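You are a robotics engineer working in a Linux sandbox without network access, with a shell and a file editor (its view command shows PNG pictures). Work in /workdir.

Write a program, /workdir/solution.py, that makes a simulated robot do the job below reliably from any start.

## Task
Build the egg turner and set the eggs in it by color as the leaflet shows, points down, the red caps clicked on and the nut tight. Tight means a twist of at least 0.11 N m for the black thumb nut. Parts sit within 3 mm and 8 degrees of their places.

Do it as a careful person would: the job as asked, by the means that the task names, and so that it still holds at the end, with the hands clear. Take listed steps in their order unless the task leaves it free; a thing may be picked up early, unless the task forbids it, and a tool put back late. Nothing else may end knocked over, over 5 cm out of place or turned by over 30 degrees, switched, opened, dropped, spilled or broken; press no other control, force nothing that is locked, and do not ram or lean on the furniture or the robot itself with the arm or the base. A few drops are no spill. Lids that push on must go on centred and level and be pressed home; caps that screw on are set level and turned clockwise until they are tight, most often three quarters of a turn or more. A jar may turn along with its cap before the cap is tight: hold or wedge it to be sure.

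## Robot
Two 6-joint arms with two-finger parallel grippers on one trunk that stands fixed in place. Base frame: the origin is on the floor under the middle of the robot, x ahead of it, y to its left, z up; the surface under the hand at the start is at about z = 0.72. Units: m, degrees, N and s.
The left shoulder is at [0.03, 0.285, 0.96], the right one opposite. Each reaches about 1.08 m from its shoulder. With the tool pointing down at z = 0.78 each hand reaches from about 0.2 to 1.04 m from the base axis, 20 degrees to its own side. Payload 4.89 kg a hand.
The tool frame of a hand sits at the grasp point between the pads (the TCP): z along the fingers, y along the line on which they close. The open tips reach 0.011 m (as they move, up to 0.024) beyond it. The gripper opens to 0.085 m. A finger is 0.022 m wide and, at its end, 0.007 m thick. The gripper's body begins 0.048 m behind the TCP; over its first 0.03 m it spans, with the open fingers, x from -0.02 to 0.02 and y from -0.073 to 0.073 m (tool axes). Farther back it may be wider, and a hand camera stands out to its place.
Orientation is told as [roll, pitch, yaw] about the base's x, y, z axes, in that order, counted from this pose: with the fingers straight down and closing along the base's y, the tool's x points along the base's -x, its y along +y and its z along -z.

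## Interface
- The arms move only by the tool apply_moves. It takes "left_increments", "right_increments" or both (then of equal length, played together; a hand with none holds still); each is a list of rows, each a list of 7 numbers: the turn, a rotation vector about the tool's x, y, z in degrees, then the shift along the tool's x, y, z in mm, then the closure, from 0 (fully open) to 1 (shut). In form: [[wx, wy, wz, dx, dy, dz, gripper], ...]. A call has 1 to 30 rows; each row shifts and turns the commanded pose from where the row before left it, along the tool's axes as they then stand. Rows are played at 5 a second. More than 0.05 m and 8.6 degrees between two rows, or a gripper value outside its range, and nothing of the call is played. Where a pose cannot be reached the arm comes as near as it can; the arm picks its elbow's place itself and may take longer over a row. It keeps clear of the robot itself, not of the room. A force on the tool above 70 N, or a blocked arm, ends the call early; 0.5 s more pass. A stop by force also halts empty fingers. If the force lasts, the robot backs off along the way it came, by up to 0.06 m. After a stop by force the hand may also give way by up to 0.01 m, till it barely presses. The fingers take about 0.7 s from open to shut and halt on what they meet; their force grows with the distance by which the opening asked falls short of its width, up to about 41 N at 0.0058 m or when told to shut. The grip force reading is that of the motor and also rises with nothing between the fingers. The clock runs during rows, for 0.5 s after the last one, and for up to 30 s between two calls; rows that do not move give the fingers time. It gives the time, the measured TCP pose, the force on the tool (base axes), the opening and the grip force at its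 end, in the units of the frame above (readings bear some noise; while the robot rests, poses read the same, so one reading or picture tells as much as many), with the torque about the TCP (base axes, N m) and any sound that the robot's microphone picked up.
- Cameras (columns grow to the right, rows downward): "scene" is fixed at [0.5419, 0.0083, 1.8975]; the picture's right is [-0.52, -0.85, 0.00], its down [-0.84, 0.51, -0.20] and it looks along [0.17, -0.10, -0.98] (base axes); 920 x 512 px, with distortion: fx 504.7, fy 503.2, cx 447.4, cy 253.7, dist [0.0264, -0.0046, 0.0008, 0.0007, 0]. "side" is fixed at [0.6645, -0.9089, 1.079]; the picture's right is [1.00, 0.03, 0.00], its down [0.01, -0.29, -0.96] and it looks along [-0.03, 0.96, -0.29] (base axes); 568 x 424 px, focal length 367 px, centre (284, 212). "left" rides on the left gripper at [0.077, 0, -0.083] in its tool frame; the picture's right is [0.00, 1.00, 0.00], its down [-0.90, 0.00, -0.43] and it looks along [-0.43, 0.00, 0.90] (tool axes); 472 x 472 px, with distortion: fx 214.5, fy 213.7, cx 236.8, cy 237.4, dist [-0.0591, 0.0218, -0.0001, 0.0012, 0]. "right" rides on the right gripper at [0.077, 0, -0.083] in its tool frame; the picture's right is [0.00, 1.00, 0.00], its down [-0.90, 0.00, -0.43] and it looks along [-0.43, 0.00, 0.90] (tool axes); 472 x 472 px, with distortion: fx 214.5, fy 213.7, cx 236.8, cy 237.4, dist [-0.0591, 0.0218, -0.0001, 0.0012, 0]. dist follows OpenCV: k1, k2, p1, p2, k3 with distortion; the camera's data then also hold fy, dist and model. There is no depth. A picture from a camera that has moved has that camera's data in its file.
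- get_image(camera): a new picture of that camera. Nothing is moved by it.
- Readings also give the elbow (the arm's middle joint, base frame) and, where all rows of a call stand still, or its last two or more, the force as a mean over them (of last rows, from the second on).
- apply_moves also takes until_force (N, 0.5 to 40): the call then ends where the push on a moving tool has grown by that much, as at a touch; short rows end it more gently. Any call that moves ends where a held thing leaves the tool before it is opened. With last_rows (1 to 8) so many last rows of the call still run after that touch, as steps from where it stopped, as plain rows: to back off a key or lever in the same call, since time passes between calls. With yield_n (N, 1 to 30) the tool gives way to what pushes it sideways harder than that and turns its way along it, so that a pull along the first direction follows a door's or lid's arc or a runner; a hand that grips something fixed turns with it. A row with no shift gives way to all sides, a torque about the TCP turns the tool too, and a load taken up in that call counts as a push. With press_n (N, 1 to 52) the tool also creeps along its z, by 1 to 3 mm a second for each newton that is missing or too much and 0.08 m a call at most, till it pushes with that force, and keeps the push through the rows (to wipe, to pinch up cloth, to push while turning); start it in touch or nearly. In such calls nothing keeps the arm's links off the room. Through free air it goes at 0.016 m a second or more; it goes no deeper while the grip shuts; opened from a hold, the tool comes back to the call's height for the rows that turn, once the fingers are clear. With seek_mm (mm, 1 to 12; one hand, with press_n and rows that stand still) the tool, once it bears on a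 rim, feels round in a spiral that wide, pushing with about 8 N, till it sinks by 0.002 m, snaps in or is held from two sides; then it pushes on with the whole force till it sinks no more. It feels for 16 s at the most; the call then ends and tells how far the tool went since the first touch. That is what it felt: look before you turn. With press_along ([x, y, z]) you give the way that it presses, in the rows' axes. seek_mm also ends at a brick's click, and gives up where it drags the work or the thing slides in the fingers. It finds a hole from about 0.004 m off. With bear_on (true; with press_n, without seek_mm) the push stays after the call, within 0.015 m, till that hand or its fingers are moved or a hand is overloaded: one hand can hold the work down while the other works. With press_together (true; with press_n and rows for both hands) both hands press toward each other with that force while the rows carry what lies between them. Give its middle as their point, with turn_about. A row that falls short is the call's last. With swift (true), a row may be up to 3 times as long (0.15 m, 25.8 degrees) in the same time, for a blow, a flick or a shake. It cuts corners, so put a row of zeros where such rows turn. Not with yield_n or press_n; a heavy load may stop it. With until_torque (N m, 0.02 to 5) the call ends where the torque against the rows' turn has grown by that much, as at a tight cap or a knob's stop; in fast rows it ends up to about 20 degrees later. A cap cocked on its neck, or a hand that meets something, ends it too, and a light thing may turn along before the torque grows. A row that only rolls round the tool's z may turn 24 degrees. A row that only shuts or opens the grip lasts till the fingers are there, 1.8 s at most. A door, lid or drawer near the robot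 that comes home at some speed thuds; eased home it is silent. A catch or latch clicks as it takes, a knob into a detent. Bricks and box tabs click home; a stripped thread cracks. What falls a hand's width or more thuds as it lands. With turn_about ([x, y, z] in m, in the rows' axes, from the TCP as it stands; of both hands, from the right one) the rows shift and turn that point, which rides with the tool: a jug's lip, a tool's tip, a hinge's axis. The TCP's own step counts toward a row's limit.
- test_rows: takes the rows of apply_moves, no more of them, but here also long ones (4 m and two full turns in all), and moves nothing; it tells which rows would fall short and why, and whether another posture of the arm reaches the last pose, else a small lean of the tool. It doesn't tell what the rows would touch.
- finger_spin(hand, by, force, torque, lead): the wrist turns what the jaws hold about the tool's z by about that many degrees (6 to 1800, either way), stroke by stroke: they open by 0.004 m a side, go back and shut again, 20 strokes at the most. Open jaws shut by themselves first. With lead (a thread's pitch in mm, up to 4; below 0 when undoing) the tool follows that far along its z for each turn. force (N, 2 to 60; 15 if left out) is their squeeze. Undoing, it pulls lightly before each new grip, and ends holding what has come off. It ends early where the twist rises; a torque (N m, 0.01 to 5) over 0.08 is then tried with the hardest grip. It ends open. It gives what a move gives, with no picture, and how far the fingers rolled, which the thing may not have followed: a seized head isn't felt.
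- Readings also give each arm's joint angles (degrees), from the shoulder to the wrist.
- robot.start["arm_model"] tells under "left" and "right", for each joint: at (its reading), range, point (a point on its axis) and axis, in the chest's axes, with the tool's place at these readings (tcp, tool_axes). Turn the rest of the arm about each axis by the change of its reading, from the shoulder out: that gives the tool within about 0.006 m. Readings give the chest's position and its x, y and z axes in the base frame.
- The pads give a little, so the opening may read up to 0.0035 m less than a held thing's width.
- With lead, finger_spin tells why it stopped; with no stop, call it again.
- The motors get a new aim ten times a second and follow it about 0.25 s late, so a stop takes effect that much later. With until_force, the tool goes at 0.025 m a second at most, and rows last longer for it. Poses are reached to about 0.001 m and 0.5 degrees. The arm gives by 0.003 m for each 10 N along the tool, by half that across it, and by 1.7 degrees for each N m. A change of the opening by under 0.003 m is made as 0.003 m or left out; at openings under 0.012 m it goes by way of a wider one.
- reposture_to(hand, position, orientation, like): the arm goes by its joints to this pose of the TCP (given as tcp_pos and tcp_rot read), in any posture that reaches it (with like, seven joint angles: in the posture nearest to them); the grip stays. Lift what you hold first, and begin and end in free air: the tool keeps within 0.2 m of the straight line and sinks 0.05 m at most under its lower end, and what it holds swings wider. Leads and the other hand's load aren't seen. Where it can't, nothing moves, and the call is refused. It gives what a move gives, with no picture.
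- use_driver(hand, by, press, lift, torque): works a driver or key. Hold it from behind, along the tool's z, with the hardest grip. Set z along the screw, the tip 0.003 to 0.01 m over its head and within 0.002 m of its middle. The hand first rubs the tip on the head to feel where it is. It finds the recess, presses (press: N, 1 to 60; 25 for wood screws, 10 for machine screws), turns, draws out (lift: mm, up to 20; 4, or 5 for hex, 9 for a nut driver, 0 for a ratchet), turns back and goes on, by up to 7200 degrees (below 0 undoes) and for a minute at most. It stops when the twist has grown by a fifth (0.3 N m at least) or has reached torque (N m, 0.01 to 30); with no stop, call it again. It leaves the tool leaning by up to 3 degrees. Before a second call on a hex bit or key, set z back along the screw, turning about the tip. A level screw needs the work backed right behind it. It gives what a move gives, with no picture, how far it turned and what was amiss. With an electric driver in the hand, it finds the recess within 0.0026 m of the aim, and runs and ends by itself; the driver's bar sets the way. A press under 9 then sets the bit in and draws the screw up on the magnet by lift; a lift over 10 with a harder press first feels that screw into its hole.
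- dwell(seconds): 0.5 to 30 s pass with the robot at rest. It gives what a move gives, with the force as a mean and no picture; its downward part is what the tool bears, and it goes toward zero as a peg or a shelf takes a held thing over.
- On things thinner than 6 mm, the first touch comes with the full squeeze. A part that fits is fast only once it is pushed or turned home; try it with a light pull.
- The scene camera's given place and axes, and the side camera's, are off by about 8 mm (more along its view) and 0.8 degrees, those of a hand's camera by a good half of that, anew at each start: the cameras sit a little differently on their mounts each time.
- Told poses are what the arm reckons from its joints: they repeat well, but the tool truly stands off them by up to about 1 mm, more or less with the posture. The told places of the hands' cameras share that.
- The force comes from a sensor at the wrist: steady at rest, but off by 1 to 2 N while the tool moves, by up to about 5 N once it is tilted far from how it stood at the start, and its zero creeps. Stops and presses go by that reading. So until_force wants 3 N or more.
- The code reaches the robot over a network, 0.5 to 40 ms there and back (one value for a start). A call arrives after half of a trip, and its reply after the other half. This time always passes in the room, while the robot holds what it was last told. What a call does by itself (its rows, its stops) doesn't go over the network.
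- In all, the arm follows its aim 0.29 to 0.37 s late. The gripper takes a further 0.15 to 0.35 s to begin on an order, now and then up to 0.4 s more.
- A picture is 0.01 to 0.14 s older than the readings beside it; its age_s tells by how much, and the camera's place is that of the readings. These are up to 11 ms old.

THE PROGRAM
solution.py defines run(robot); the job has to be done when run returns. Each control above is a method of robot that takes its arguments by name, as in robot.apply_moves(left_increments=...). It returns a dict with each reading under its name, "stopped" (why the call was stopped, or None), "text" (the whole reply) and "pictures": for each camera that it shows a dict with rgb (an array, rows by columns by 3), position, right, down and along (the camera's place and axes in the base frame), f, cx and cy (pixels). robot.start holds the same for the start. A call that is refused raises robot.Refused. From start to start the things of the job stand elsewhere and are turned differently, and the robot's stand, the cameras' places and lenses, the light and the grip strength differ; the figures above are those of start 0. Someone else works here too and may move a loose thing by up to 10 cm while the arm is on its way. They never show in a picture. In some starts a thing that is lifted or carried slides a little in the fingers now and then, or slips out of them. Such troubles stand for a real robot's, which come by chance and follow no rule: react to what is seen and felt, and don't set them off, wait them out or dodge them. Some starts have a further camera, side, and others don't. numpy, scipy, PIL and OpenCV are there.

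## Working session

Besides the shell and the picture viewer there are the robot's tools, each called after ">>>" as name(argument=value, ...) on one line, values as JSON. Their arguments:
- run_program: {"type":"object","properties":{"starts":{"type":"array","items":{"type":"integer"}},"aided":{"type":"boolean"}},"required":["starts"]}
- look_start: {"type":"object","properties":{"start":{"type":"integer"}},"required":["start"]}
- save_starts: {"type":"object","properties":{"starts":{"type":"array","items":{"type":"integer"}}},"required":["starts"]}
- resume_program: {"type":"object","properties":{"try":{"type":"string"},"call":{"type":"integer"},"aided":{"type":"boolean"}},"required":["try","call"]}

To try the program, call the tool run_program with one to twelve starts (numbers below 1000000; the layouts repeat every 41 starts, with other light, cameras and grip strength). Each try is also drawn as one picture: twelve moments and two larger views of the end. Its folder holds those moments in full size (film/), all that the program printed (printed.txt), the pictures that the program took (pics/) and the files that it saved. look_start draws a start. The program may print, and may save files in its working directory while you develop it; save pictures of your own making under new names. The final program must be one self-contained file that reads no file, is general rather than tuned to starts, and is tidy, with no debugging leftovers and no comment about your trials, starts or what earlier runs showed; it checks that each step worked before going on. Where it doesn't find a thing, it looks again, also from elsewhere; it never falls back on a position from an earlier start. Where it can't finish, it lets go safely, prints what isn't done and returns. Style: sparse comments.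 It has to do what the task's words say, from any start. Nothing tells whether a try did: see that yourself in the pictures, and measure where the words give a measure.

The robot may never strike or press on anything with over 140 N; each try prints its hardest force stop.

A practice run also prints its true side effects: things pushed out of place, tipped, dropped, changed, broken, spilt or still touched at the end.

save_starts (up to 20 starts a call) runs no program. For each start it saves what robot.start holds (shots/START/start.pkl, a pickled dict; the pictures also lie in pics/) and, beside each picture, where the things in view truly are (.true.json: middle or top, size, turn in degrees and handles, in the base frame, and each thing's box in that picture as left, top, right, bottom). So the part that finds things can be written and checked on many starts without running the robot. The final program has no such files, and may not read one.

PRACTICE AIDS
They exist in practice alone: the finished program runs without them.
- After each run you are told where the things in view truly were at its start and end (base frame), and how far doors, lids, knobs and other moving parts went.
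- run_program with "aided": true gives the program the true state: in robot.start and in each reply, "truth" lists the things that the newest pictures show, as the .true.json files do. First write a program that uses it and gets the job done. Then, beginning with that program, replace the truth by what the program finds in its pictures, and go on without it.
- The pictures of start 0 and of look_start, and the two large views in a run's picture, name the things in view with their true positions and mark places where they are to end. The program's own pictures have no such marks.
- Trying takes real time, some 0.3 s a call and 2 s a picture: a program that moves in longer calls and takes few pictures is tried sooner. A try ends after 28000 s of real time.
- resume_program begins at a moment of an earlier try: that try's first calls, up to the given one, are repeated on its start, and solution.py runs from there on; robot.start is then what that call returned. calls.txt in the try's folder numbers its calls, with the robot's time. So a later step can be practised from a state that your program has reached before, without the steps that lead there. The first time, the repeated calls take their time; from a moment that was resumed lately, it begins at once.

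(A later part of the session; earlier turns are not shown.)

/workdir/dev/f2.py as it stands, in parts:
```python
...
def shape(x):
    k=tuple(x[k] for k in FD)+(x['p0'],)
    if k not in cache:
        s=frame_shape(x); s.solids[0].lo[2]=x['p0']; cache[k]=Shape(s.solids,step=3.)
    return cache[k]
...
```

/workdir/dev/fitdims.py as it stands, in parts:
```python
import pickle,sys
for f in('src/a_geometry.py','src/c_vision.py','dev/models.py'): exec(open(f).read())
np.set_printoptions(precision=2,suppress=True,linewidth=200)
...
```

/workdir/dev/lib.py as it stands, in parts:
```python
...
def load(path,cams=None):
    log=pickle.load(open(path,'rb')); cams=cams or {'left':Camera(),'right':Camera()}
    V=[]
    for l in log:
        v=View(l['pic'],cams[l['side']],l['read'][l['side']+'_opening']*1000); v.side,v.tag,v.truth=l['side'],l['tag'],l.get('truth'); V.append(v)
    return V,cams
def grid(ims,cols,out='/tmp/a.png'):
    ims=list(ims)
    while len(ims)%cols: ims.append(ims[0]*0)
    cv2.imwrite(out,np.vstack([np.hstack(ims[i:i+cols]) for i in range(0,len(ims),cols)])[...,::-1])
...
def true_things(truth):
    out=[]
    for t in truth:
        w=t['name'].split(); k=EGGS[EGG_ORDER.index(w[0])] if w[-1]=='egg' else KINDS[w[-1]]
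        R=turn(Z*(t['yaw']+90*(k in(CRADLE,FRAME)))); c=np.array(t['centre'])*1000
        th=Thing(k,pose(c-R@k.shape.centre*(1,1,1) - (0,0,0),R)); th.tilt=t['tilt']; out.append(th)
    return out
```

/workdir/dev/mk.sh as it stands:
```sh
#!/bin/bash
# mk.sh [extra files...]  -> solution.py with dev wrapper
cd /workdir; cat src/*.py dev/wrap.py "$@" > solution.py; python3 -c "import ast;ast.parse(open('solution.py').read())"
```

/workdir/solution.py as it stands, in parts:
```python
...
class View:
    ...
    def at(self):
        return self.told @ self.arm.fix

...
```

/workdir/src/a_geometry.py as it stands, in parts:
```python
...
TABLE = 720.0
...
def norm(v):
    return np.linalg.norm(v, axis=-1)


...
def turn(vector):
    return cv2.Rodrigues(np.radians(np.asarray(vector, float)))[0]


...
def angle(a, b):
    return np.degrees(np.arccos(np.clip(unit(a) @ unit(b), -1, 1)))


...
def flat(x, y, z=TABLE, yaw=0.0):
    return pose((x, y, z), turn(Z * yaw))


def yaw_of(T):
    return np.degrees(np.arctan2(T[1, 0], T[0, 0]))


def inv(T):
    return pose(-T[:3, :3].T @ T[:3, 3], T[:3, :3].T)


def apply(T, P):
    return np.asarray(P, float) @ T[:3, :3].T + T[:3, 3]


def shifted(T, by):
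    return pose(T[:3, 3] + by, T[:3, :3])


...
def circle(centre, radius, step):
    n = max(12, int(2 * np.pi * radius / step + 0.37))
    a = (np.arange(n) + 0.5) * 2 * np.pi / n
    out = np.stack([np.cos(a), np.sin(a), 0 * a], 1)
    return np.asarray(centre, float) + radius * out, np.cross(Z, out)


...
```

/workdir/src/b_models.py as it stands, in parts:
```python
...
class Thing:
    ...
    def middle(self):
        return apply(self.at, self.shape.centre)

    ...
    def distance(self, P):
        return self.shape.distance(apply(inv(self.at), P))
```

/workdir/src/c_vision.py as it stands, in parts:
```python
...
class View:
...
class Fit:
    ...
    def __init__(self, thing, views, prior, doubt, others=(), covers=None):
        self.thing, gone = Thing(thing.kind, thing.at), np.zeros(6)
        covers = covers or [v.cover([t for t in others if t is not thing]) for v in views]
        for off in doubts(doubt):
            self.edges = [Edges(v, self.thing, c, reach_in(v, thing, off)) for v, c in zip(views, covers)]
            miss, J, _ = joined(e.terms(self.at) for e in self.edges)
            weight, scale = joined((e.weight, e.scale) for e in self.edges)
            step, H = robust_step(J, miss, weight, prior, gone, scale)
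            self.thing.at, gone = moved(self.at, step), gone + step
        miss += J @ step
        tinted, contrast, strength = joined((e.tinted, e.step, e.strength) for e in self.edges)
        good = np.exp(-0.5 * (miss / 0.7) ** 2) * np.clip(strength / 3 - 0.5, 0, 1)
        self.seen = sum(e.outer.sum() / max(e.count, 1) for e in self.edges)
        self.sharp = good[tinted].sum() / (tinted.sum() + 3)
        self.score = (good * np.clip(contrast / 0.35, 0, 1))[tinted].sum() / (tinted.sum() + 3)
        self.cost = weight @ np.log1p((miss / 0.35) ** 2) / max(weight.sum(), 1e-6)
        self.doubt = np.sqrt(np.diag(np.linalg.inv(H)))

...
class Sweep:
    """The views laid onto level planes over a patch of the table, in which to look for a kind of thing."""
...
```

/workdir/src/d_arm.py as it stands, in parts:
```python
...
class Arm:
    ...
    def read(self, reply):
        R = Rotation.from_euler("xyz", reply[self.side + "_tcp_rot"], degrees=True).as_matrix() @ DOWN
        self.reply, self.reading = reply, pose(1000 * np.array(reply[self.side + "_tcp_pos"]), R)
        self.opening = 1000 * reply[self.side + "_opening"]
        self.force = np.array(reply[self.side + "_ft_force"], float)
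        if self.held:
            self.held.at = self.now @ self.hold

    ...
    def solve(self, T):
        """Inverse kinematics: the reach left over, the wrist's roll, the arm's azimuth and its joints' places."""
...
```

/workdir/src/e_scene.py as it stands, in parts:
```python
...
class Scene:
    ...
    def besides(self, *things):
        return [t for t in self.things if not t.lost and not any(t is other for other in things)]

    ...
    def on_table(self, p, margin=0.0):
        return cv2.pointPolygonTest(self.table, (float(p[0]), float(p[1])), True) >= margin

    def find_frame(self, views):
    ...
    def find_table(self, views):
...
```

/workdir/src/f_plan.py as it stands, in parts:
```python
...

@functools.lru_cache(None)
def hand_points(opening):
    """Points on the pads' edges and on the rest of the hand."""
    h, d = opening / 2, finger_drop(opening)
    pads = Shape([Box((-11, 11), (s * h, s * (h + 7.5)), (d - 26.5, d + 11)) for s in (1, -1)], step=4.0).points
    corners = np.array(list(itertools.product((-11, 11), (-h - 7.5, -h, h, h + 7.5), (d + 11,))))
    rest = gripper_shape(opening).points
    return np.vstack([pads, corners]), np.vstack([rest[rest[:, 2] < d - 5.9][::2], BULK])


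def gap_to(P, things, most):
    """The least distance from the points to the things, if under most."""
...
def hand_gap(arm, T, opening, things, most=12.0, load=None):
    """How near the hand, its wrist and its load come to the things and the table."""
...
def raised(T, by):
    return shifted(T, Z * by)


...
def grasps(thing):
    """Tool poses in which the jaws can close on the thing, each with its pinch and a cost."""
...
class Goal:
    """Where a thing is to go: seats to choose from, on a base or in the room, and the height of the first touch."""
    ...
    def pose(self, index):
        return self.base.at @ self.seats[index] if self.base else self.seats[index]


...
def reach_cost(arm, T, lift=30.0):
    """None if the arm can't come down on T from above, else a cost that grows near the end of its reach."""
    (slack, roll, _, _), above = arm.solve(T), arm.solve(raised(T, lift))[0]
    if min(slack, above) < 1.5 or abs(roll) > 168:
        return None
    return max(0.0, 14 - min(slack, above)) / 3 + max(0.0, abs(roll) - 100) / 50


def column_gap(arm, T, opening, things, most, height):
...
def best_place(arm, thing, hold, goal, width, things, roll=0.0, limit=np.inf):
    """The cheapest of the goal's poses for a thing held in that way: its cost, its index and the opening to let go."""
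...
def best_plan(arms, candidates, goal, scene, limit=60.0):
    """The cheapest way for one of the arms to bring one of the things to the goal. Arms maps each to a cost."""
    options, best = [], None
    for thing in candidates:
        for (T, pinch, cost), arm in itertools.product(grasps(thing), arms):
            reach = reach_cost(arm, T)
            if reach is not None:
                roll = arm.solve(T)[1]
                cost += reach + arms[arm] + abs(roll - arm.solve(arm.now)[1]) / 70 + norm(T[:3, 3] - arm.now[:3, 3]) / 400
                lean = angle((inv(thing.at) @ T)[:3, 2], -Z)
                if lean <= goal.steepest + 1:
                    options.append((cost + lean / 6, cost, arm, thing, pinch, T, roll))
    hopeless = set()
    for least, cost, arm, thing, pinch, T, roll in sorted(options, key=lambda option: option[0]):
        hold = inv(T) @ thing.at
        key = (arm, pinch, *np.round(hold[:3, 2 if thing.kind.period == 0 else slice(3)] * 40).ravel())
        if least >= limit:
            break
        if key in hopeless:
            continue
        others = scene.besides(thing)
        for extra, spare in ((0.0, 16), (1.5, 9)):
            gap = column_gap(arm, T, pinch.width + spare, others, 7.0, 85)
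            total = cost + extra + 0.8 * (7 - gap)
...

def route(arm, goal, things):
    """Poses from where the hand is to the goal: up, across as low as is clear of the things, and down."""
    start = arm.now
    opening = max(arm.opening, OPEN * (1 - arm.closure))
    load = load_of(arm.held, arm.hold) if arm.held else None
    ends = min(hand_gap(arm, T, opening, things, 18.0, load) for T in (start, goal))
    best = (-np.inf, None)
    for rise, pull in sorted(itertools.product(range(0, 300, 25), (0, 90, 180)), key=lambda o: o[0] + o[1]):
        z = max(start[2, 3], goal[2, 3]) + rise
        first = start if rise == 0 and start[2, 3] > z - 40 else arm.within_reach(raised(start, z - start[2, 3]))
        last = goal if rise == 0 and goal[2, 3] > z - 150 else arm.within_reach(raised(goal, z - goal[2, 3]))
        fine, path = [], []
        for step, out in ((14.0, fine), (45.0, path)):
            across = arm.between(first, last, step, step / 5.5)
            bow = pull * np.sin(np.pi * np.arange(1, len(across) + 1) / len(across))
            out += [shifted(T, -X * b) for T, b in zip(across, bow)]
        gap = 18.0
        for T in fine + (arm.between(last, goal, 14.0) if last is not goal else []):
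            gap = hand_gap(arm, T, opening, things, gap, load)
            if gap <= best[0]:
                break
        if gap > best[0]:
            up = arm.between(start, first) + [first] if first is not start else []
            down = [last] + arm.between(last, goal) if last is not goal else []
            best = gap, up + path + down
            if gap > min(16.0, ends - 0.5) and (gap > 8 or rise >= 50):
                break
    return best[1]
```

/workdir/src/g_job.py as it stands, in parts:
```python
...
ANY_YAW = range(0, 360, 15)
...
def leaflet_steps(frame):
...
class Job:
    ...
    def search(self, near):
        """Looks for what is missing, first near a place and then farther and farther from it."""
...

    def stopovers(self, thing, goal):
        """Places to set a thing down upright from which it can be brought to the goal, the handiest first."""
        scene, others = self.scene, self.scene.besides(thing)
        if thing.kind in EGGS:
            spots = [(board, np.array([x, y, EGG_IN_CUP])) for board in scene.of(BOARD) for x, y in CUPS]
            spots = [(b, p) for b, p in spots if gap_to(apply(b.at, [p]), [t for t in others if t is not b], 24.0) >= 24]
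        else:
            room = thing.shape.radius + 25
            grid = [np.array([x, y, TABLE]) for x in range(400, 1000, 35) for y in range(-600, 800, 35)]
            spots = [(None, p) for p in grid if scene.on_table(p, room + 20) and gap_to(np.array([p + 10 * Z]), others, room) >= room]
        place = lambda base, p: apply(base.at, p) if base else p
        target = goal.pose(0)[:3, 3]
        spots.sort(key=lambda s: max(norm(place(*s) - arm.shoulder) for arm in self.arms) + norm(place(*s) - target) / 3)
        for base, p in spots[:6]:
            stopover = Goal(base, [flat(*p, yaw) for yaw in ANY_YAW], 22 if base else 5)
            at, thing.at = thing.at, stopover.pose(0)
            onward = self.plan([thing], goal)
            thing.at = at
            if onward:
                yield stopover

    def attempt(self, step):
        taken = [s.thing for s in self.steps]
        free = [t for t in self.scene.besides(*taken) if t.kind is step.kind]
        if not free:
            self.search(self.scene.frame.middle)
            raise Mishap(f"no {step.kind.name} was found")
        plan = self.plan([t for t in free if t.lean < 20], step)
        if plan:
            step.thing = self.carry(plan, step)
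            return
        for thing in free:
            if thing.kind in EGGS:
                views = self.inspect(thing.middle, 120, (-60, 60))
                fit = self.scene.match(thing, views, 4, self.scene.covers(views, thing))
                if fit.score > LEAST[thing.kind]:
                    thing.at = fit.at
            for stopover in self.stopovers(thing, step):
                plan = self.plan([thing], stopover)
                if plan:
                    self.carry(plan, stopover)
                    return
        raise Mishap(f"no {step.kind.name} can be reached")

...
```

```bash
cd /workdir; cat > dev/p1.py <<'EOF'
exec(open('/workdir/dev/lib.py').read())
class R0: pass
def layout(n):
    r=R0(); r.start=pickle.load(open(f'shots/{n}/start.pkl','rb')); job=Job(r); S=job.scene
    tr=json.load(open(f'shots/{n}/pics/000_scene.true.json'))['things']; names=[t['name'] for t in tr]
    T=true_things(tr)
    for t,d in zip(T,tr):
        if t.kind in EGGS:
            t.at=pose(t.at[:3,3],turn(Z*d['yaw'])@turn(Y*d['tilt']))
        else: t.at[2,3]=TABLE
    fr=[t for t in T if t.kind is FRAME]
    f=f'/tmp/lay{n}.pkl'
    if not os.path.exists(f):
        V=[View(r.start['pictures'][a.side],a.camera,85) for a in job.arms]
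        S.find_frame(V); S.find_table(V); pickle.dump((S.frame.at,S.leaflet and S.leaflet.at,S.table),open(f,'wb'))
    F,Lf,tab=pickle.load(open(f,'rb'))
    S.frame=Thing(FRAME,flat(*F[:2,3],TABLE,yaw_of(F))); S.leaflet=Thing(LEAFLET,Lf if Lf is not None else flat(F[0,3]+230,F[1,3],TABLE,0))
    S.things=[S.frame,S.leaflet]+[t for t in T if t.kind is not FRAME]; S.table=tab
    return job,Lf is not None
def dry(job,plan,goal):
    arm,thing=plan.arm,plan.thing; hold=inv(plan.grasp)@thing.at
    _,i,o=best_place(arm,thing,hold,goal,plan.pinch.width,job.scene.besides(thing),arm.solve(plan.grasp)[1])
    thing.at=goal.pose(i); T=thing.at@inv(hold); arm.reading=raised(T,55); job.active=arm
    a,b=angle(plan.grasp[:3,2],-Z),angle(T[:3,2],-Z)
    return arm.side[0].upper()+(f'{a:.0f}/{b:.0f}' if max(a,b)>1 else '')
if __name__=='__main__':
  for n in eval(sys.argv[1]):
    job,ok=layout(n); S=job.scene; job.steps=leaflet_steps(S.frame); out=[]; t0=time.time()
    for step in job.steps:
        s=''
        for k in range(3):
            free=[t for t in S.besides(*[x.thing for x in job.steps]) if t.kind is step.kind]
            plan=job.plan([t for t in free if t.lean<20],step)
            if plan: s+=dry(job,plan,step); step.thing=plan.thing; break
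            plan=None
            for t in free:
                for so in job.stopovers(t,step):
                    plan=job.plan([t],so)
                    if plan: break
                if plan: break
            if not plan: s+='FAIL'; break
            s+=dry(job,plan,so)+'>'
        out.append(s)
    print(n,S.frame.at[:2,3].round(),'' if ok else 'noleaf',' '.join(out[:3]),'| m',out[3],'b',out[4],'| c',*out[5:8],'| n',out[8],'| e',*out[9:],'t%.0f'%(time.time()-t0),flush=True)
EOF
(timeout 560 python3 dev/p1.py "range(0,20)" > /tmp/p1a.txt 2>&1 &  timeout 560 python3 dev/p1.py "range(20,40)" > /tmp/p1b.txt 2>&1; wait); cat /tmp/p1a.txt /tmp/p1b.txt
```

```text
Traceback (most recent call last):
  File "/workdir/dev/p1.py", line 28, in <module>
    job,ok=layout(n); S=job.scene; job.steps=leaflet_steps(S.frame); out=[]; t0=time.time()
           ~~~~~~^^^
  File "/workdir/dev/p1.py", line 15, in layout
    S.find_frame(V); S.find_table(V); pickle.dump((S.frame.at,S.leaflet and S.leaflet.at,S.table),open(f,'wb'))
                     ~~~~~~~~~~~~^^^
  File "/workdir/src/e_scene.py", line 87, in find_table
    corners = np.vstack([self.table, sweep.table(self.frame.middle), self.frame.middle[:2]]).astype(np.float32)
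                                                 ^^^^^^^^^^^^^^^^^
AttributeError: 'NoneType' object has no attribute 'middle'
20 [638. 253.]  L L L | m R b L | c L L L | n R | e R R13/13 L L L L t7
21 [788.   1.]  L L L | m R13/13 b L | c R R8/8 R13/13 | n R | e R R R8/8 R18/66>R R R t5
22 [790.  -1.]  L L L | m R b L4/4 | c R R8/8 R19/19 | n R | e R R R4/4 R4/4 R24/58>R R t7
Traceback (most recent call last):
  File "/workdir/dev/p1.py", line 28, in <module>
    job,ok=layout(n); S=job.scene; job.steps=leaflet_steps(S.frame); out=[]; t0=time.time()
           ~~~~~~^^^
  File "/workdir/dev/p1.py", line 15, in layout
    S.find_frame(V); S.find_table(V); pickle.dump((S.frame.at,S.leaflet and S.leaflet.at,S.table),open(f,'wb'))
                     ~~~~~~~~~~~~^^^
  File "/workdir/src/e_scene.py", line 87, in find_table
    corners = np.vstack([self.table, sweep.table(self.frame.middle), self.frame.middle[:2]]).astype(np.float32)
                                                 ^^^^^^^^^^^^^^^^^
AttributeError: 'NoneType' object has no attribute 'middle'
```

```bash
cd /workdir; python3 - <<'EOF'
s=open('dev/p1.py').read()
s=s.replace("S.find_frame(V); S.find_table(V);","""sw=Sweep(V, [], (300, -600), (1300, 900), 8.0)
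        fits=[Fit(Thing(FRAME,flat(*t.at[:2,3],TABLE,0)),[v],FLAT,16) for t,_ in sw.search(FRAME, FRAME.rests, (3, 20, 40), 3, rim=24) for v in V]
        b=max(fits,key=lambda f:f.score*min(f.seen,.6)); print('   frame score %.2f'%b.score); S.frame=b.thing; S.things=[S.frame]; S.find_table(V);""")
open('dev/p1.py','w').write(s)
EOF
(timeout 560 python3 dev/p1.py "range(0,20)" > /tmp/p1a.txt 2>&1 &  timeout 560 python3 dev/p1.py "range(20,40)" > /tmp/p1b.txt 2>&1; wait); cat /tmp/p1a.txt /tmp/p1b.txt | grep -v "frame score 0.[5-9]"
```

```text
0 [799.  -5.]  L L L | m R13/13 b L8/8 | c R4/4 R8/8 R19/19 | n R | e R R R8/8 R R R t5
1 [788.  -4.]  L L L | m R b L4/4 | c L13/13 R8/8 R13/13 | n R | e R R R4/4 R44/39>R R R t7
2 [794.  99.]  L L L | m L b L | c R13/13 R19/19 R26/26 | n R4/4 | e R R13/13 R26/26 R FAIL R8/8 t10
3 [745.  55.]  L L L | m R13/13 b L | c L R4/4 R13/13 | n R | e R R R4/4 R FAIL R t9
4 [785.   4.]  L L L | m R b L13/13 | c R R8/8 R13/13 | n R | e R FAIL R4/4 R FAIL R t3
5 [683. 101.]  L L L | m R b L | c L L L | n R | e R R R R R R t5
6 [688. 112.]  L L L>R | m R b L | c L L L | n R | e R R R4/4 R R R30/44>R t7
7 [742.  50.]  L L L | m R b L | c L8/8 R4/4 R13/13 | n R | e R R R4/4 R18/64>R R R t8
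8 [785. 101.]  L L L | m R b L | c L13/13 L13/13 R26/26 | n R | e R R13/13 L L R R8/8 t9
9 [789. 103.]  L L L | m R b L | c L8/8 L19/19 L26/26 | n R | e R L L13/13 L R R8/8 t7
10 [694. 103.]  L L L | m R b L | c L L8/8 R13/13 | n R | e R R R4/4 R FAIL R t6
11 [691. 102.]  L L R | m R b L | c L L L13/13 | n R | e R R R4/4 R R R t7
12 [694. 113.]  L L L | m L b L | c L L L8/8 | n R | e R R R8/8 R R R t7
13 [693.  44.]  L L L | m R b L | c L4/4 R R | n R | e R R R R R FAIL t6
14 [746. 102.]  L L L | m R b L | c L L8/8 R19/19 | n R | e R R4/4 R13/13 FAIL R R t6
15 [793.  46.]  L L L | m R b L | c L8/8 R13/13 R19/19 | n R | e R R4/4 R13/13 R R R t7
16 [791. 102.]  L L L>L>L> | m L b L | c R13/13 R19/19 R26/26 | n R | e R R13/13 L13/13 L FAIL R8/8 t11
17 [836.  54.]  L L L>L | m R8/8 b L13/13 | c R13/13 R26/26 R26/26 | n R4/4 | e R4/4 R13/13 L L R R8/8 t7
18 [691.  98.]  L L R | m R13/13 b L | c L R R8/8 | n R | e R R R4/4 R R R t6
19 [794.  98.]  L L L>L>L> | m R b L | c L4/4 L8/8 L26/26 | n R4/4 | e R L L FAIL R R8/8 t10
20 [638. 253.]  L L L | m R b L | c L L L | n R | e R R13/13 L L L L t10
21 [788.   1.]  L L L | m R13/13 b L | c R R8/8 R13/13 | n R | e R R R8/8 R18/66>R R R t7
22 [790.  -1.]  L L L | m R b L4/4 | c R R8/8 R19/19 | n R | e R R R4/4 R4/4 R24/58>R R t6
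23 [742.  57.]  L L FAIL | m R b L | c L8/8 L8/8 R13/13 | n R | e R R R4/4 R R R t7
24 [638. 349.]  L L L | m L8/8 b L | c L L L | n L | e L L L L L L t7
25 [787.  11.]  L L L | m R b L | c R R13/13 L13/13 | n R | e R R R8/8 R60/23>R R R60/53>R t4
26 [790.  97.]  L L L | m R b L | c L13/13 L13/13 R26/26 | n R | e R R8/8 R19/19 R R R42/42>R8/8 t7
27 [693. 146.]  L L L | m R b L | c L L8/8 L8/8 | n L | e L L L L L L t4
28 [639. 351.]  L L L | m L b L | c L L L | n L | e L L L L L L t6
   frame score 0.47
29 [735.  95.]  L L L | m R b L | c L L13/13 L19/19 | n R | e R R R8/8 R R FAIL t6
30 [792.  92.]  L L L | m L4/4 b L | c L13/13 L19/19 R26/26 | n R | e R R13/13 R26/26 R R19/19 R8/8 t10
31 [637. 246.]  L L L | m L4/4 b L | c L L L | n L | e L L L L L36/27>L L t7
32 [791.  99.]  L L L | m L8/8 b L | c L19/19 L13/13 R26/26 | n R | e R R13/13 R26/26 R R R54/27>R8/8 t13
33 [795. 104.]  L L L | m L4/4 b L | c L8/8 R26/26 R26/26 | n R4/4 | e R4/4 R13/13 L8/8 L4/4 R R8/8 t12
34 [690. 155.]  L L L | m L b L | c L L L4/4 | n R | e R R L L R R4/4 t7
35 [738.  43.]  L L L4/4 | m R8/8 b L | c L R R13/13 | n R | e R R R4/4 R R R t6
   frame score 0.23
36 [843.  98.]  FAIL FAIL FAIL | m FAIL b L8/8 | c R19/19>L8/8 R19/19>L FAIL | n FAIL | e FAIL FAIL FAIL FAIL FAIL FAIL t110
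37 [788. 102.]  L L L | m L b L | c L13/13 L13/13 R26/26 | n R | e R R13/13 L8/8 L R R61/36>R8/8 t11
38 [792.  97.]  L L L | m R b L | c L8/8 L13/13 R26/26 | n R | e R R13/13 L8/8 L R R8/8 t8
39 [648. 352.]  L L4/4 L | m L b L | c L L L | n L | e L L L L L48/56>L L t4
```

```bash
cd /workdir; cat > dev/p2.py <<'EOF'
__name__='x'; exec(open('/workdir/dev/p1.py').read())
def topview(S,size=520,text=''):
    im=np.full((size,size,3),230,np.uint8); c=S.frame.middle; s=size/1250
    px=lambda P:np.c_[size/2-(P[:,1]-c[1])*s, size/2-(P[:,0]-c[0])*s].astype(int)
    for t in S.things:
        col={'white':(120,120,120),'yellow':(200,160,0),'black':(0,0,0),'navy':(0,0,200),'red':(255,0,0),'board':(90,0,60),'blue':(0,160,255),'brown':(160,80,0)}[t.kind.colour]
        for p in px(apply(t.at,t.shape.points)): cv2.circle(im,tuple(map(int,p)),0,col,-1)
        if t.kind in EGGS and t.lean>20: cv2.circle(im,tuple(map(int,px(apply(t.at,[[0,0,-28]]))[0])),2,(255,0,255),-1)
    cv2.putText(im,text,(4,16),0,0.6,(0,0,0),1); return im
if len(sys.argv)>1:
  ims=[]
  for n in eval(sys.argv[1]):
    job,ok=layout(n); ims.append(topview(job.scene,text=str(n)))
    print(n,[(t.kind.name[:5],t.middle.round().tolist(),round(t.lean)) for t in job.scene.things if t.kind in EGGS and t.lean>10])
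  grid(ims,3)
EOF
python3 dev/p2.py "[2,3,4,10,13,16,19,23,29]"
```

```text
2 [('blue ', [968.0, -278.0, 742.0], 97)]
3 [('blue ', [685.0, -376.0, 741.0], 86)]
4 [('blue ', [558.0, -155.0, 741.0], 73), ('blue ', [741.0, -466.0, 741.0], 84)]
10 [('blue ', [599.0, -59.0, 742.0], 62)]
13 [('brown', [462.0, -352.0, 741.0], 80)]
16 [('blue ', [859.0, -423.0, 741.0], 74)]
19 [('white', [917.0, -50.0, 741.0], 74)]
23 []
29 [('brown', [659.0, -456.0, 741.0], 82)]
```

View /tmp/a.png

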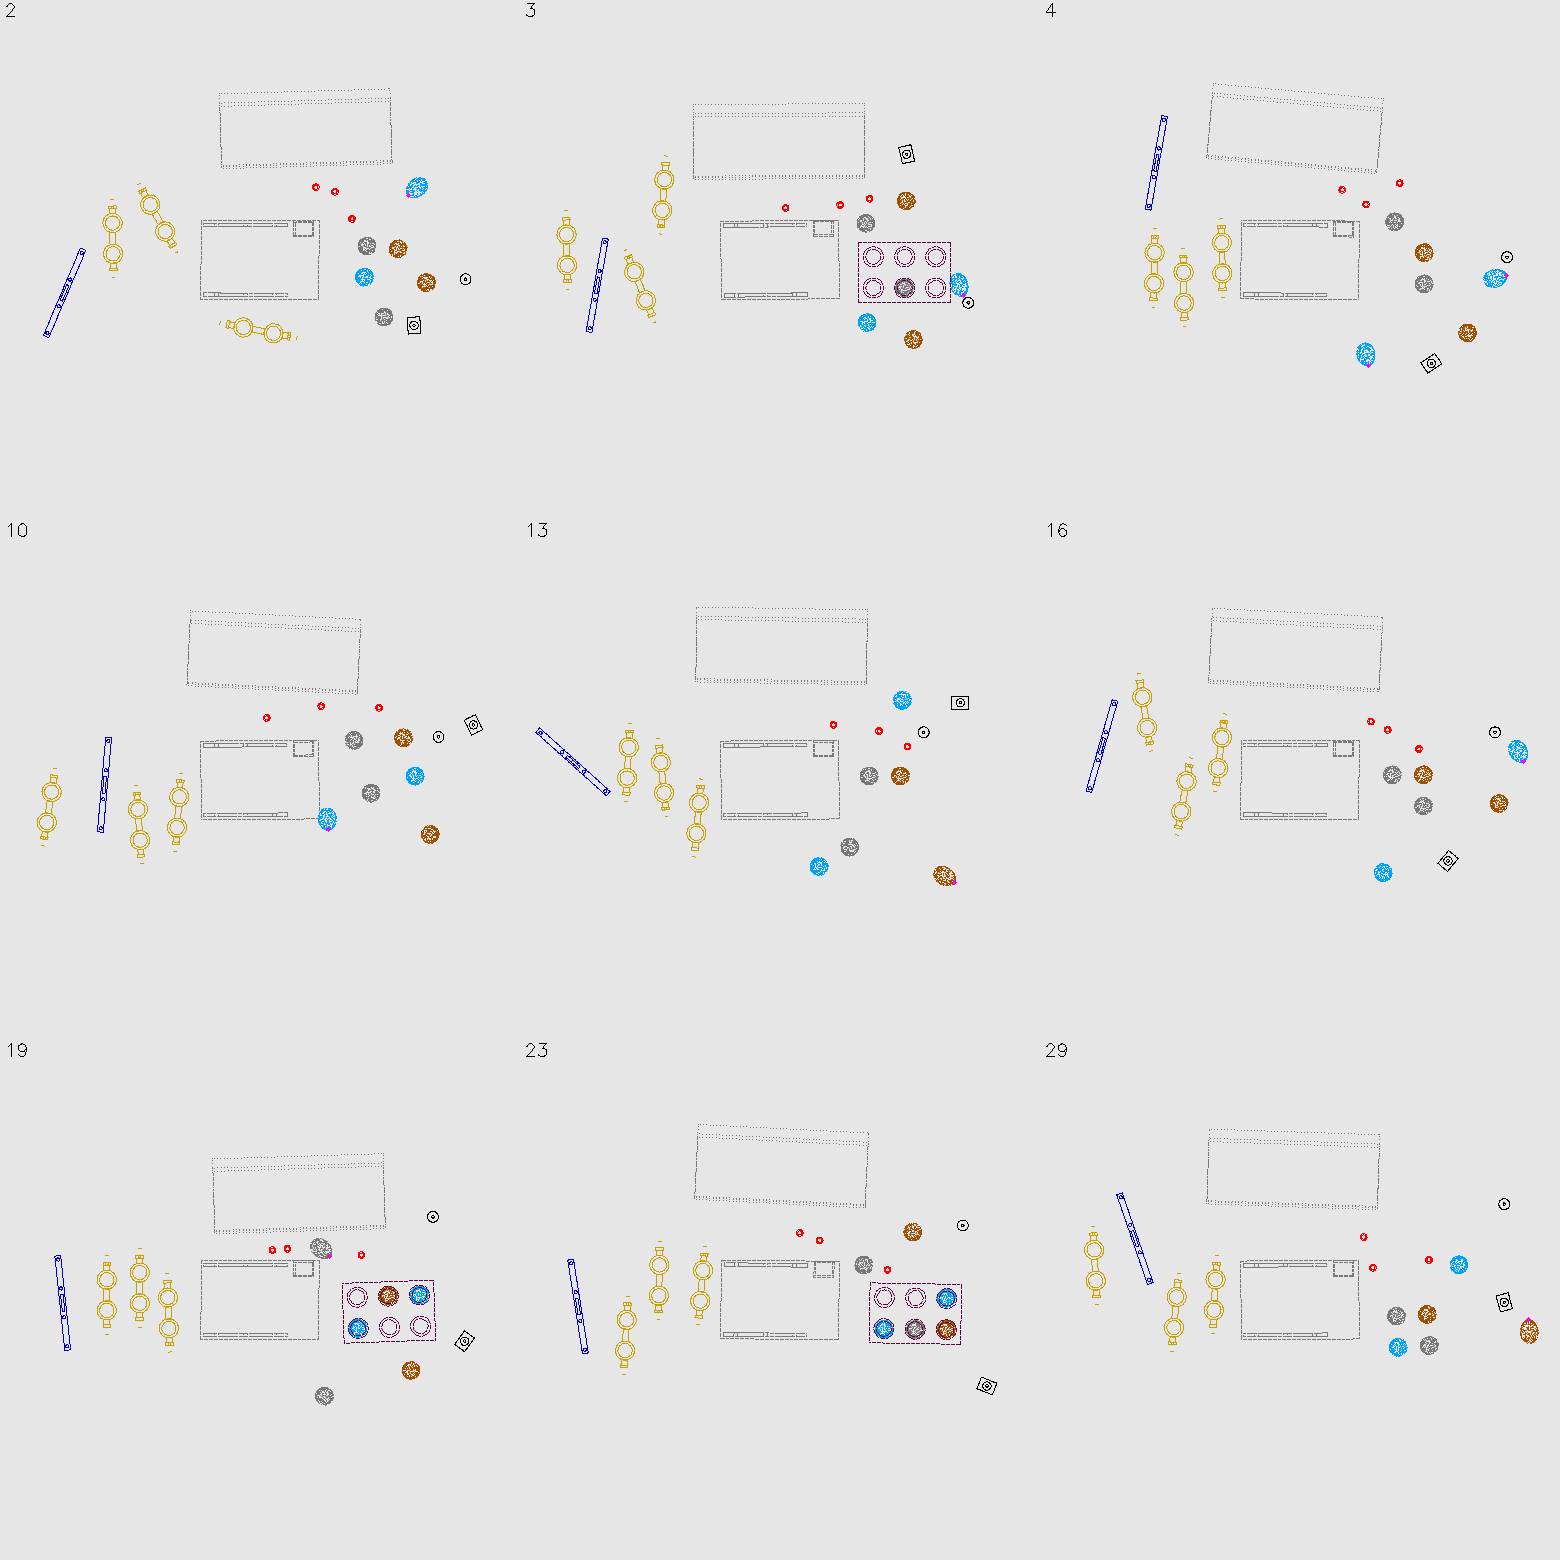

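```bash
cd /workdir; python3 - <<'EOF'
s=open('src/g_job.py').read()
a=s.index('    def stopovers'); b=s.index('    def attempt')
s=s[:a]+'''    def stopovers(self, thing, goal):
        """Places to set a thing down from which it can be brought on toward the goal, the handiest first."""
        target = goal.pose(0)
        effort = lambda p: max(norm(p - arm.shoulder) for arm in self.arms) + norm(p - target[:3, 3]) / 3
        if thing.kind in EGGS:
            cups = sorted(free_cups(self.scene, thing), key=lambda cup: effort(apply(cup[0].at, cup[1])))
            leans = [a for a in (0, 30, 60, 90, 120) if a == 0 or a < thing.lean + (-25 if thing.base else 25)]
            options = (Goal(board, [flat(*p, yaw) @ pose(Z * egg_lift(lean), turn(Y * lean)) for yaw in ANY_YAW], 22)
                       for lean in leans for board, p in cups)
        else:
            options = itertools.islice(free_spots(self.scene, thing, effort, yaw_of(target)), 8)
        for stopover in options:
            at, thing.at = thing.at, stopover.pose(0)
            onward = thing.lean > 20 or self.plan([thing], goal)
            thing.at = at
            if onward:
                yield stopover

'''+s[b:]
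open('src/g_job.py','w').write(s)

s=open('src/f_plan.py').read()
s=s.replace('''def route(''','''def free_cups(scene, egg):
    for board in scene.of(BOARD):
        for xy in CUPS:
            p = np.array([*xy, EGG_IN_CUP])
            if gap_to(apply(board.at, [p]), scene.besides(egg, board), 25.0) >= 25:
                yield board, p


def egg_lift(lean):
    """How much higher an egg's middle is when it leans in a cup."""
    return np.interp(lean, (0, 30, 60, 90, 120), (0, 0, 0, 0, 0))


def free_spots(scene, thing, effort, yaw):
    """Goals on clear patches of the table, turned no more than a right angle from that yaw."""
    points, others = thing.shape.points[::max(1, len(thing.shape.points) // 150)], scene.besides(thing)
    grid = [np.array([x, y, TABLE]) for x in range(400, 1000, 35) for y in range(-600, 800, 35)]
    for p in sorted((p for p in grid if scene.on_table(p, 60)), key=effort):
        if gap_to(np.array([p + 10 * Z]), others, 45.0) >= 45:
            seats = [flat(*p, yaw + a) for a in sorted(range(-90, 91, 15), key=abs)]
            seats = [T for T in seats if gap_to(apply(T, points), others, 20.0) >= 20
                     and all(scene.on_table(q, 25) for q in apply(T, [thing.shape.lo, thing.shape.hi]))]
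            if seats:
                yield Goal(None, seats + [T @ HALF_TURN for T in seats if thing.kind is not CRADLE], 5)


def route(''')
open('src/f_plan.py','w').write(s)

s=open('dev/p1.py').read()
s=s.replace("    return job,Lf is not None","""    if n==36: S.frame.at=flat(840,100); S.leaflet.at=flat(1075,100)
    S.table=cv2.convexHull(np.float32([(x,y) for x in (440,1240) for y in (F[1,3]-600,F[1,3]+600)]))[:,0]
    if not S.of(BOARD):
        cup=[(t,d) for t,d in zip(T,tr) if t.kind in EGGS and abs(t.at[2,3]-758)<1.5]
        V=[View(r.start['pictures'][a.side],a.camera,85) for a in job.arms]
        b=Sweep(V,[S.frame,S.leaflet],(400,-600),(1100,500)).search(BOARD,BOARD.rests,(6,20),1)[0][0]
        if cup:
            b.at=flat(*b.at[:2,3],TABLE,cup[0][1]['yaw']); C=apply(b.at,[(*xy,0) for xy in CUPS]); d=(cup[0][0].middle-C)*(1,1,0); b.at=shifted(b.at,d[norm(d).argmin()])
        S.things.append(b)
    return job,Lf is not None""")
s=s.replace("thing.at=goal.pose(i);","thing.at=goal.pose(i); thing.base=goal.base;").replace("for k in range(3):","for k in range(4):")
open('dev/p1.py','w').write(s)
EOF
cat > dev/lift.py <<'EOF'
exec(open('/workdir/dev/lib.py').read())
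ring=circle((0,0,24),18,0.5)[0]
for lean in range(0,181,30):
    best=[]
    for dx in np.arange(-4,4.1,0.25):
        lo,hi=25,50
        for _ in range(20):
            z=(lo+hi)/2; e=Thing(EGGS[0],pose((dx,0,z),turn(Y*lean)))
            lo,hi=(z,hi) if e.distance(ring).min()<0 else (lo,z)
        best.append((round(z,2),dx))
    print(lean,min(best),best[16])
EOF
python3 dev/lift.py; (timeout 560 python3 dev/p1.py "[2,3,4,6,10,13,14]" > /tmp/p1a.txt 2>&1 &  timeout 560 python3 dev/p1.py "[16,17,19,23,29,36]" > /tmp/p1b.txt 2>&1; wait); cat /tmp/p1a.txt /tmp/p1b.txt
```

```text
0 (38.0, np.float64(0.0)) (38.0, np.float64(0.0))
30 (39.8, np.float64(3.25)) (45.54, np.float64(0.0))
60 (41.59, np.float64(4.0)) (44.32, np.float64(0.0))
90 (40.6, np.float64(-1.25)) (41.32, np.float64(0.0))
120 (41.82, np.float64(-4.0)) (44.99, np.float64(0.0))
150 (41.09, np.float64(-3.5)) (45.82, np.float64(0.0))
180 (40.8, np.float64(0.0)) (40.8, np.float64(0.0))
2 [794.  99.]  L L L | m L b L | c R13/13 R19/19 R26/26 | n R4/4 | e R R13/13 R26/26 R FAIL R8/8 t12
3 [745.  55.]  L L L | m R13/13 b L | c L R4/4 R13/13 | n R | e R R R4/4 R FAIL R t11
4 [785.   4.]  L L L | m R b L13/13 | c R R8/8 R13/13 | n R | e R R61/12>R R8/8 R R36/48>R R t7
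6 [688. 112.]  L L L>L | m R b L | c L L L | n R | e R R R4/4 R R R30/44>R t7
10 [694. 103.]  L L L | m R b L | c L L8/8 R13/13 | n R | e R R R4/4 R R6/56>R R t8
13 [693.  44.]  L L L | m R b L | c L4/4 R R | n R | e R R R R R R61/20>R t7
14 [746. 102.]  L L L | m R b L | c L L8/8 R19/19 | n R | e R R4/4 R13/13 R11/32>R R R t9
16 [791. 102.]  L L L>L | m L b L | c R13/13 R19/19 R26/26 | n R | e R R13/13 L13/13 L R24/50>R R8/8 t10
17 [836.  54.]  L L L>L | m R8/8 b L13/13 | c R13/13 R26/26 R26/26 | n R4/4 | e R4/4 R13/13 L L R R8/8 t9
19 [794.  98.]  L L L>L | m R b L | c L4/4 L8/8 L26/26 | n R4/4 | e R L L FAIL R R8/8 t12
23 [742.  57.]  L L L>L | m R b L | c L8/8 L8/8 R13/13 | n R | e R R R4/4 R R R t7
29 [735.  95.]  L L L | m R b L | c R R8/8 R19/19 | n R | e R R R8/8 R R R42/40>R t10
36 [840. 100.]  L L13/13 L>L | m R13/13 b L4/4 | c L13/13 L26/26 FAIL | n FAIL | e L L L13/13 L4/4 R19/19 R19/19 t19
```

```bash
cd /workdir; python3 dev/p2.py "[2,3,19,36,17,14]"; python3 - <<'EOF'
import cv2,numpy as np
a=cv2.imread('/tmp/a.png'); ims=[cv2.resize(cv2.imread(f'/workdir/shots/36/pics/000_{c}.png'),(w,520)) for c,w in (('left',520),('scene',1040))]
cv2.imwrite('/tmp/a.png',np.vstack([a,np.hstack(ims)]))
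EOF
```

```text
2 [('blue ', [968.0, -278.0, 742.0], 97)]
3 [('blue ', [685.0, -376.0, 741.0], 86)]
19 [('white', [917.0, -50.0, 741.0], 74)]
36 []
17 []
14 [('white', [730.0, -158.0, 754.0], 39)]
```

View /tmp/a.png

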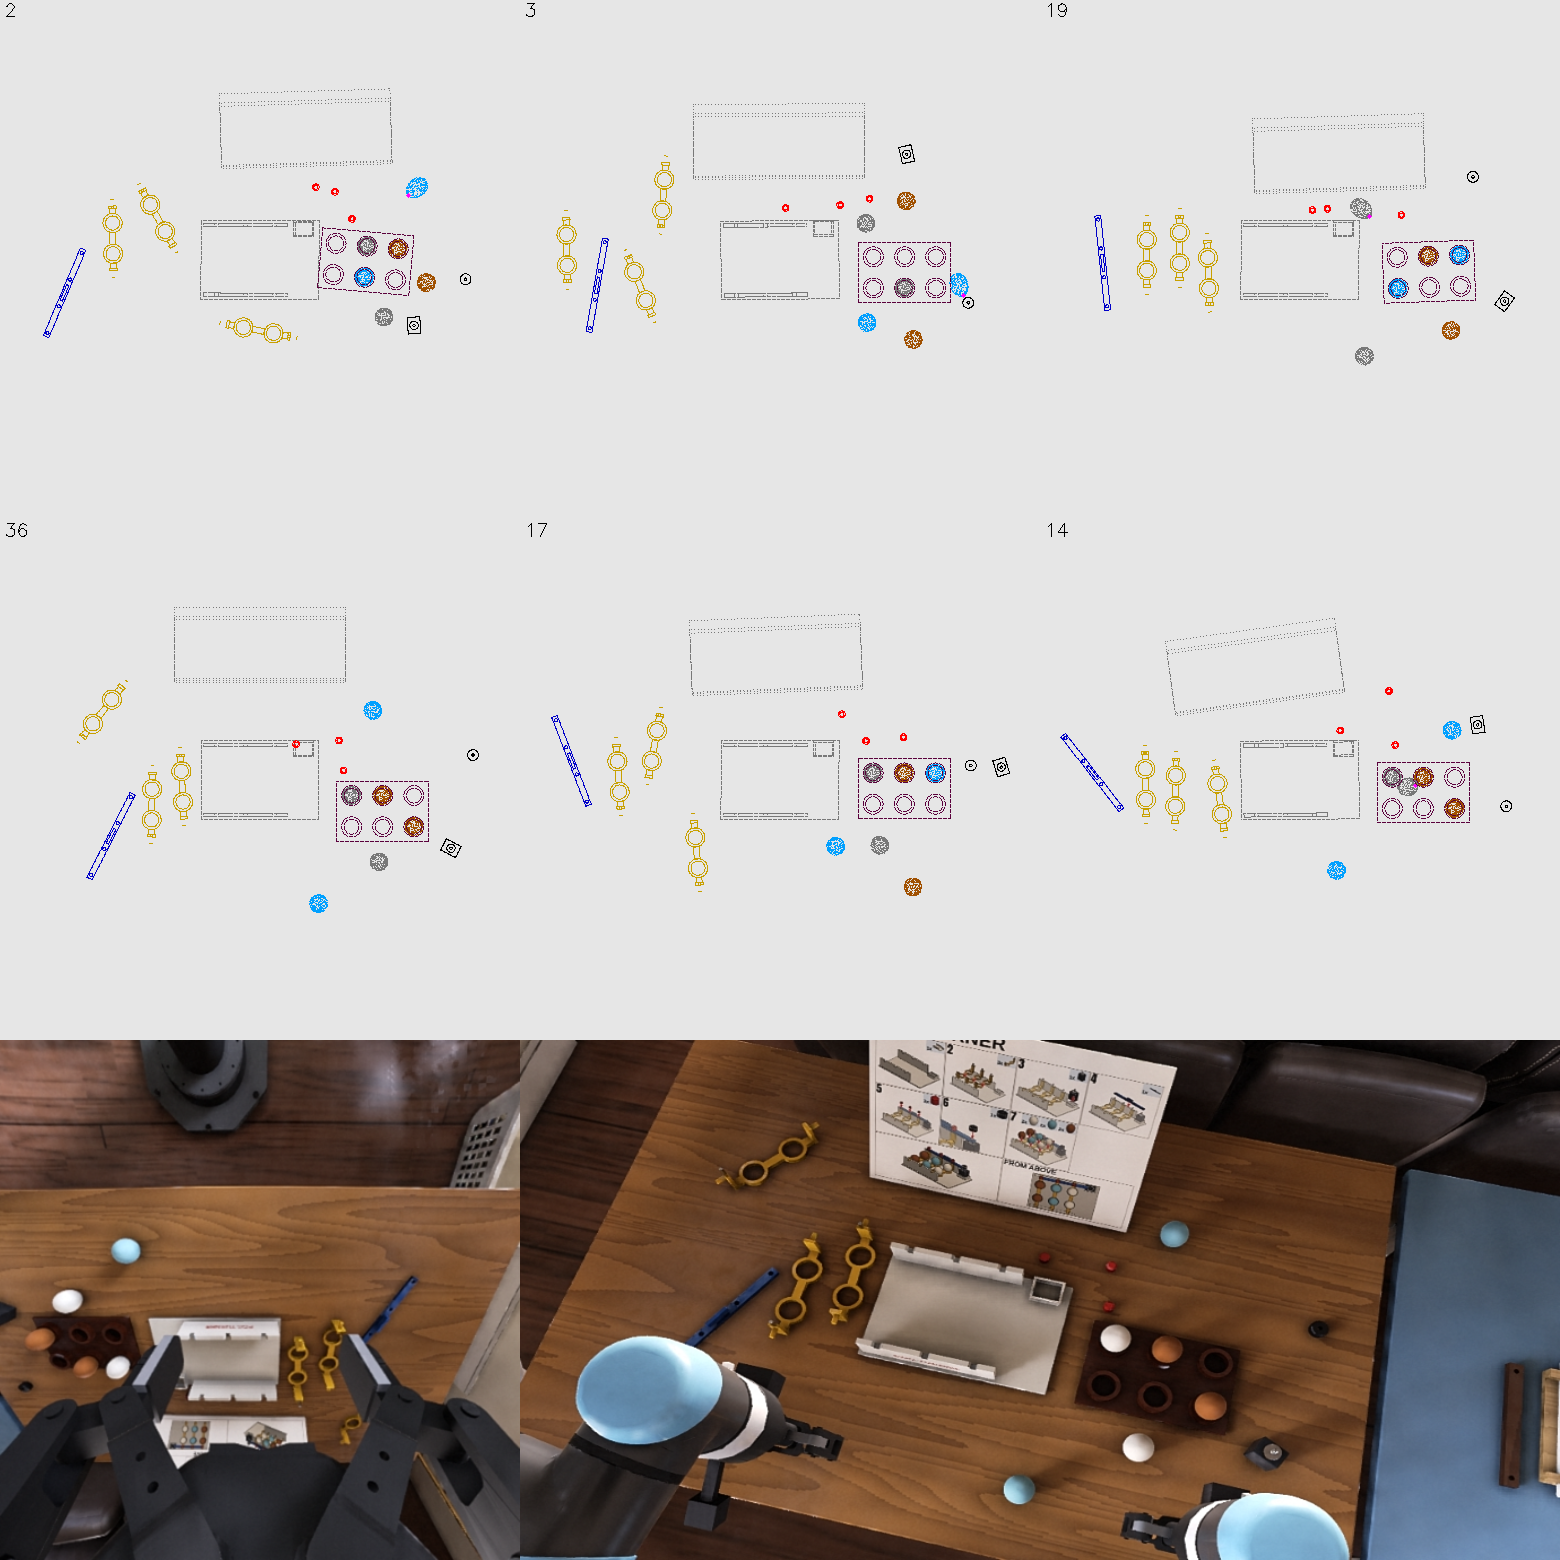

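```bash
cd /workdir; sed -i 's/S.frame.at=flat(840,100); S.leaflet.at=flat(1075,100)/S.frame.at=flat(790,100); S.leaflet.at=flat(1010,60)/' dev/p1.py; cat > dev/p3.py <<'EOF'
sys_argv=__import__('sys').argv; del sys_argv[1:]
exec(open('/workdir/dev/p2.py').read())
for n in (2,3,19):
    job,ok=layout(n); S=job.scene; e=[t for t in S.things if t.kind in EGGS and t.lean>20][0]; R=job.arms[1]
    rows=[]
    for T,pinch,c in grasps(e):
        rc=reach_cost(R,T)
        if rc is not None:
            rows.append((round(column_gap(R,T,52,S.besides(e),7.,85),1),round(hand_gap(R,T,52,[e],2.),1),round(angle(T[:3,2],-Z)),round(angle((inv(e.at)@T)[:3,2],-Z)),round(np.degrees(np.arcsin(T[2,1]))),round(R.solve(T)[1])))
    print(n,len(rows),sorted([tuple(map(float,r)) for r in rows],reverse=True)[:14])
EOF
python3 dev/p3.py
```

```text
2 65 [(7.0, 2.0, 50.0, 145.0, 15.0, 135.0), (7.0, 2.0, 48.0, 145.0, 0.0, 130.0), (7.0, 2.0, 44.0, 139.0, 15.0, 132.0), (7.0, 2.0, 44.0, 139.0, -15.0, 123.0), (7.0, 2.0, 42.0, 139.0, 0.0, 128.0), (7.0, 2.0, 39.0, 133.0, 15.0, 130.0), (7.0, 2.0, 39.0, 133.0, 15.0, -57.0), (7.0, 2.0, 39.0, 133.0, -15.0, 123.0), (7.0, 2.0, 39.0, 133.0, -15.0, -50.0), (7.0, 2.0, 36.0, 133.0, 0.0, 127.0), (7.0, 2.0, 36.0, 133.0, 0.0, -53.0), (7.0, 2.0, 33.0, 127.0, 15.0, 128.0), (7.0, 2.0, 33.0, 127.0, 15.0, -57.0), (7.0, 2.0, 33.0, 127.0, -15.0, 123.0)]
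3 117 [(7.0, 2.0, 30.0, 91.0, 30.0, 44.0), (7.0, 2.0, 30.0, 91.0, -30.0, -136.0), (7.0, 2.0, 30.0, 85.0, 30.0, 44.0), (7.0, 2.0, 30.0, 85.0, -30.0, -136.0), (7.0, 2.0, 30.0, 79.0, 30.0, 44.0), (7.0, 2.0, 30.0, 79.0, -30.0, -136.0), (0.4, 2.0, 39.0, 122.0, 15.0, 32.0), (0.4, 2.0, 39.0, 122.0, -15.0, -148.0), (0.2, 2.0, 44.0, 128.0, 15.0, 30.0), (0.2, 2.0, 44.0, 128.0, -15.0, -150.0), (0.1, 2.0, 50.0, 134.0, -15.0, -153.0), (-0.1, 2.0, 55.0, 140.0, -15.0, -156.0), (-0.1, 2.0, 33.0, 116.0, 15.0, 34.0), (-0.1, 2.0, 33.0, 116.0, -15.0, -146.0)]
19 55 [(2.0, 2.0, 12.0, 86.0, 0.0, 35.0), (2.0, 2.0, 12.0, 86.0, 0.0, -145.0), (1.4, 2.0, 6.0, 80.0, 0.0, 35.0), (1.4, 2.0, 6.0, 80.0, 0.0, -145.0), (1.3, 2.0, 18.0, 92.0, 0.0, 35.0), (1.3, 2.0, 18.0, 92.0, 0.0, -145.0), (1.2, 2.0, 48.0, 122.0, 0.0, -149.0), (1.1, 2.0, 30.0, 104.0, 0.0, 35.0), (1.1, 2.0, 30.0, 104.0, 0.0, -145.0), (0.9, 2.0, 33.0, 103.0, 14.0, 39.0), (0.9, 2.0, 33.0, 103.0, -14.0, -141.0), (0.8, 2.0, 42.0, 116.0, 0.0, 33.0), (0.8, 2.0, 42.0, 116.0, 0.0, -147.0), (0.8, 2.0, 36.0, 110.0, 0.0, 34.0)]
```

```bash
cd /workdir; python3 - <<'EOF'
s=open('src/f_plan.py').read()
s=s.replace('''                lean = angle((inv(thing.at) @ T)[:3, 2], -Z)
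''','''                lean = abs(angle(T[:3, 2], -thing.at[:3, 2]) - angle(goal.seats[0][:3, 2], Z))
''')
a=s.index('def egg_lift'); b=s.index('def free_spots')
s=s[:a]+'''@functools.lru_cache(None)
def leaning_in_cup(lean):
    """The pose of an egg that leans so in a cup, from that of an upright one: as low as the rim lets it."""
    rim, R = circle((0, 0, 24 - EGG_IN_CUP), 18, 2.0)[0], turn(Y * lean)
    poses = (pose((x, 0, z), R) for z in np.arange(0, 8, 0.25) for x in sorted(np.arange(-6, 6.1, 0.25), key=abs))
    return next(T for T in poses if EGG_SHAPE.distance(apply(inv(T), rim)).min() > -0.05)


'''+s[b:]
s=s.replace("key = (arm, pinch, *np.round(hold[:3, 2 if thing.kind.period == 0 else slice(3)] * 40).ravel())","key = (arm, pinch, *np.round(hold[:3, 2 if thing.kind.period == 0 else slice(3)] * 40).ravel())")
open('src/f_plan.py','w').write(s)
s=open('src/g_job.py').read()
s=s.replace("flat(*p, yaw) @ pose(Z * egg_lift(lean), turn(Y * lean))","flat(*p, yaw) @ leaning_in_cup(lean)")
open('src/g_job.py','w').write(s)
s=open('src/c_vision.py').read()
s=s.replace('''        miss += J @ step
''','''        if thing.shape.round:
            axis = self.at[:3, 2]
            level = flat(*self.at[:3, 3], np.degrees(np.arctan2(axis[1], axis[0]))) @ pose(R=turn(Y * self.thing.lean))
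            self.thing.at = level if self.thing.lean > 15 and len(views) > 1 else self.at
        miss += J @ step
''') if False else s
open('src/c_vision.py','w').write(s)
s=open('src/g_job.py').read()
s=s.replace('''        if thing.kind in EGGS:
            cups =''','''        if thing.kind in EGGS:
            heading = np.degrees(np.arctan2(thing.at[1, 2], thing.at[0, 2]))
            thing.at = flat(*thing.middle, heading) @ pose(R=turn(Y * thing.lean))
            cups =''')
open('src/g_job.py','w').write(s)
EOF
(timeout 560 python3 dev/p1.py "[2,3,14]" > /tmp/p1a.txt 2>&1 &  timeout 560 python3 dev/p1.py "[19,36]" > /tmp/p1b.txt 2>&1; wait); cat /tmp/p1a.txt /tmp/p1b.txt; dev/mk.sh
```

```text
2 [794.  99.]  L L L | m L b L | c R13/13 R19/19 R26/26 | n R4/4 | e R R13/13 R26/26 R R23/50>R30/0>R R8/8 t15
3 [745.  55.]  L L L | m R13/13 b L | c L R4/4 R13/13 | n R | e R R R4/4 R R30/54>R19/11>R R t9
14 [746. 102.]  L L L | m R b L | c L L8/8 R19/19 | n R | e R R4/4 R13/13 R11/32>R R R t5
19 [794.  98.]  L L L>L | m R b L | c L4/4 L8/8 L26/26 | n R4/4 | e R L L FAIL R R8/8 t16
36 [790. 100.]  L L13/13 L13/13 | m R b L | c L13/13 L13/13 L26/26 | n R | e R L L13/13 L R19/19 R8/8 t6
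```

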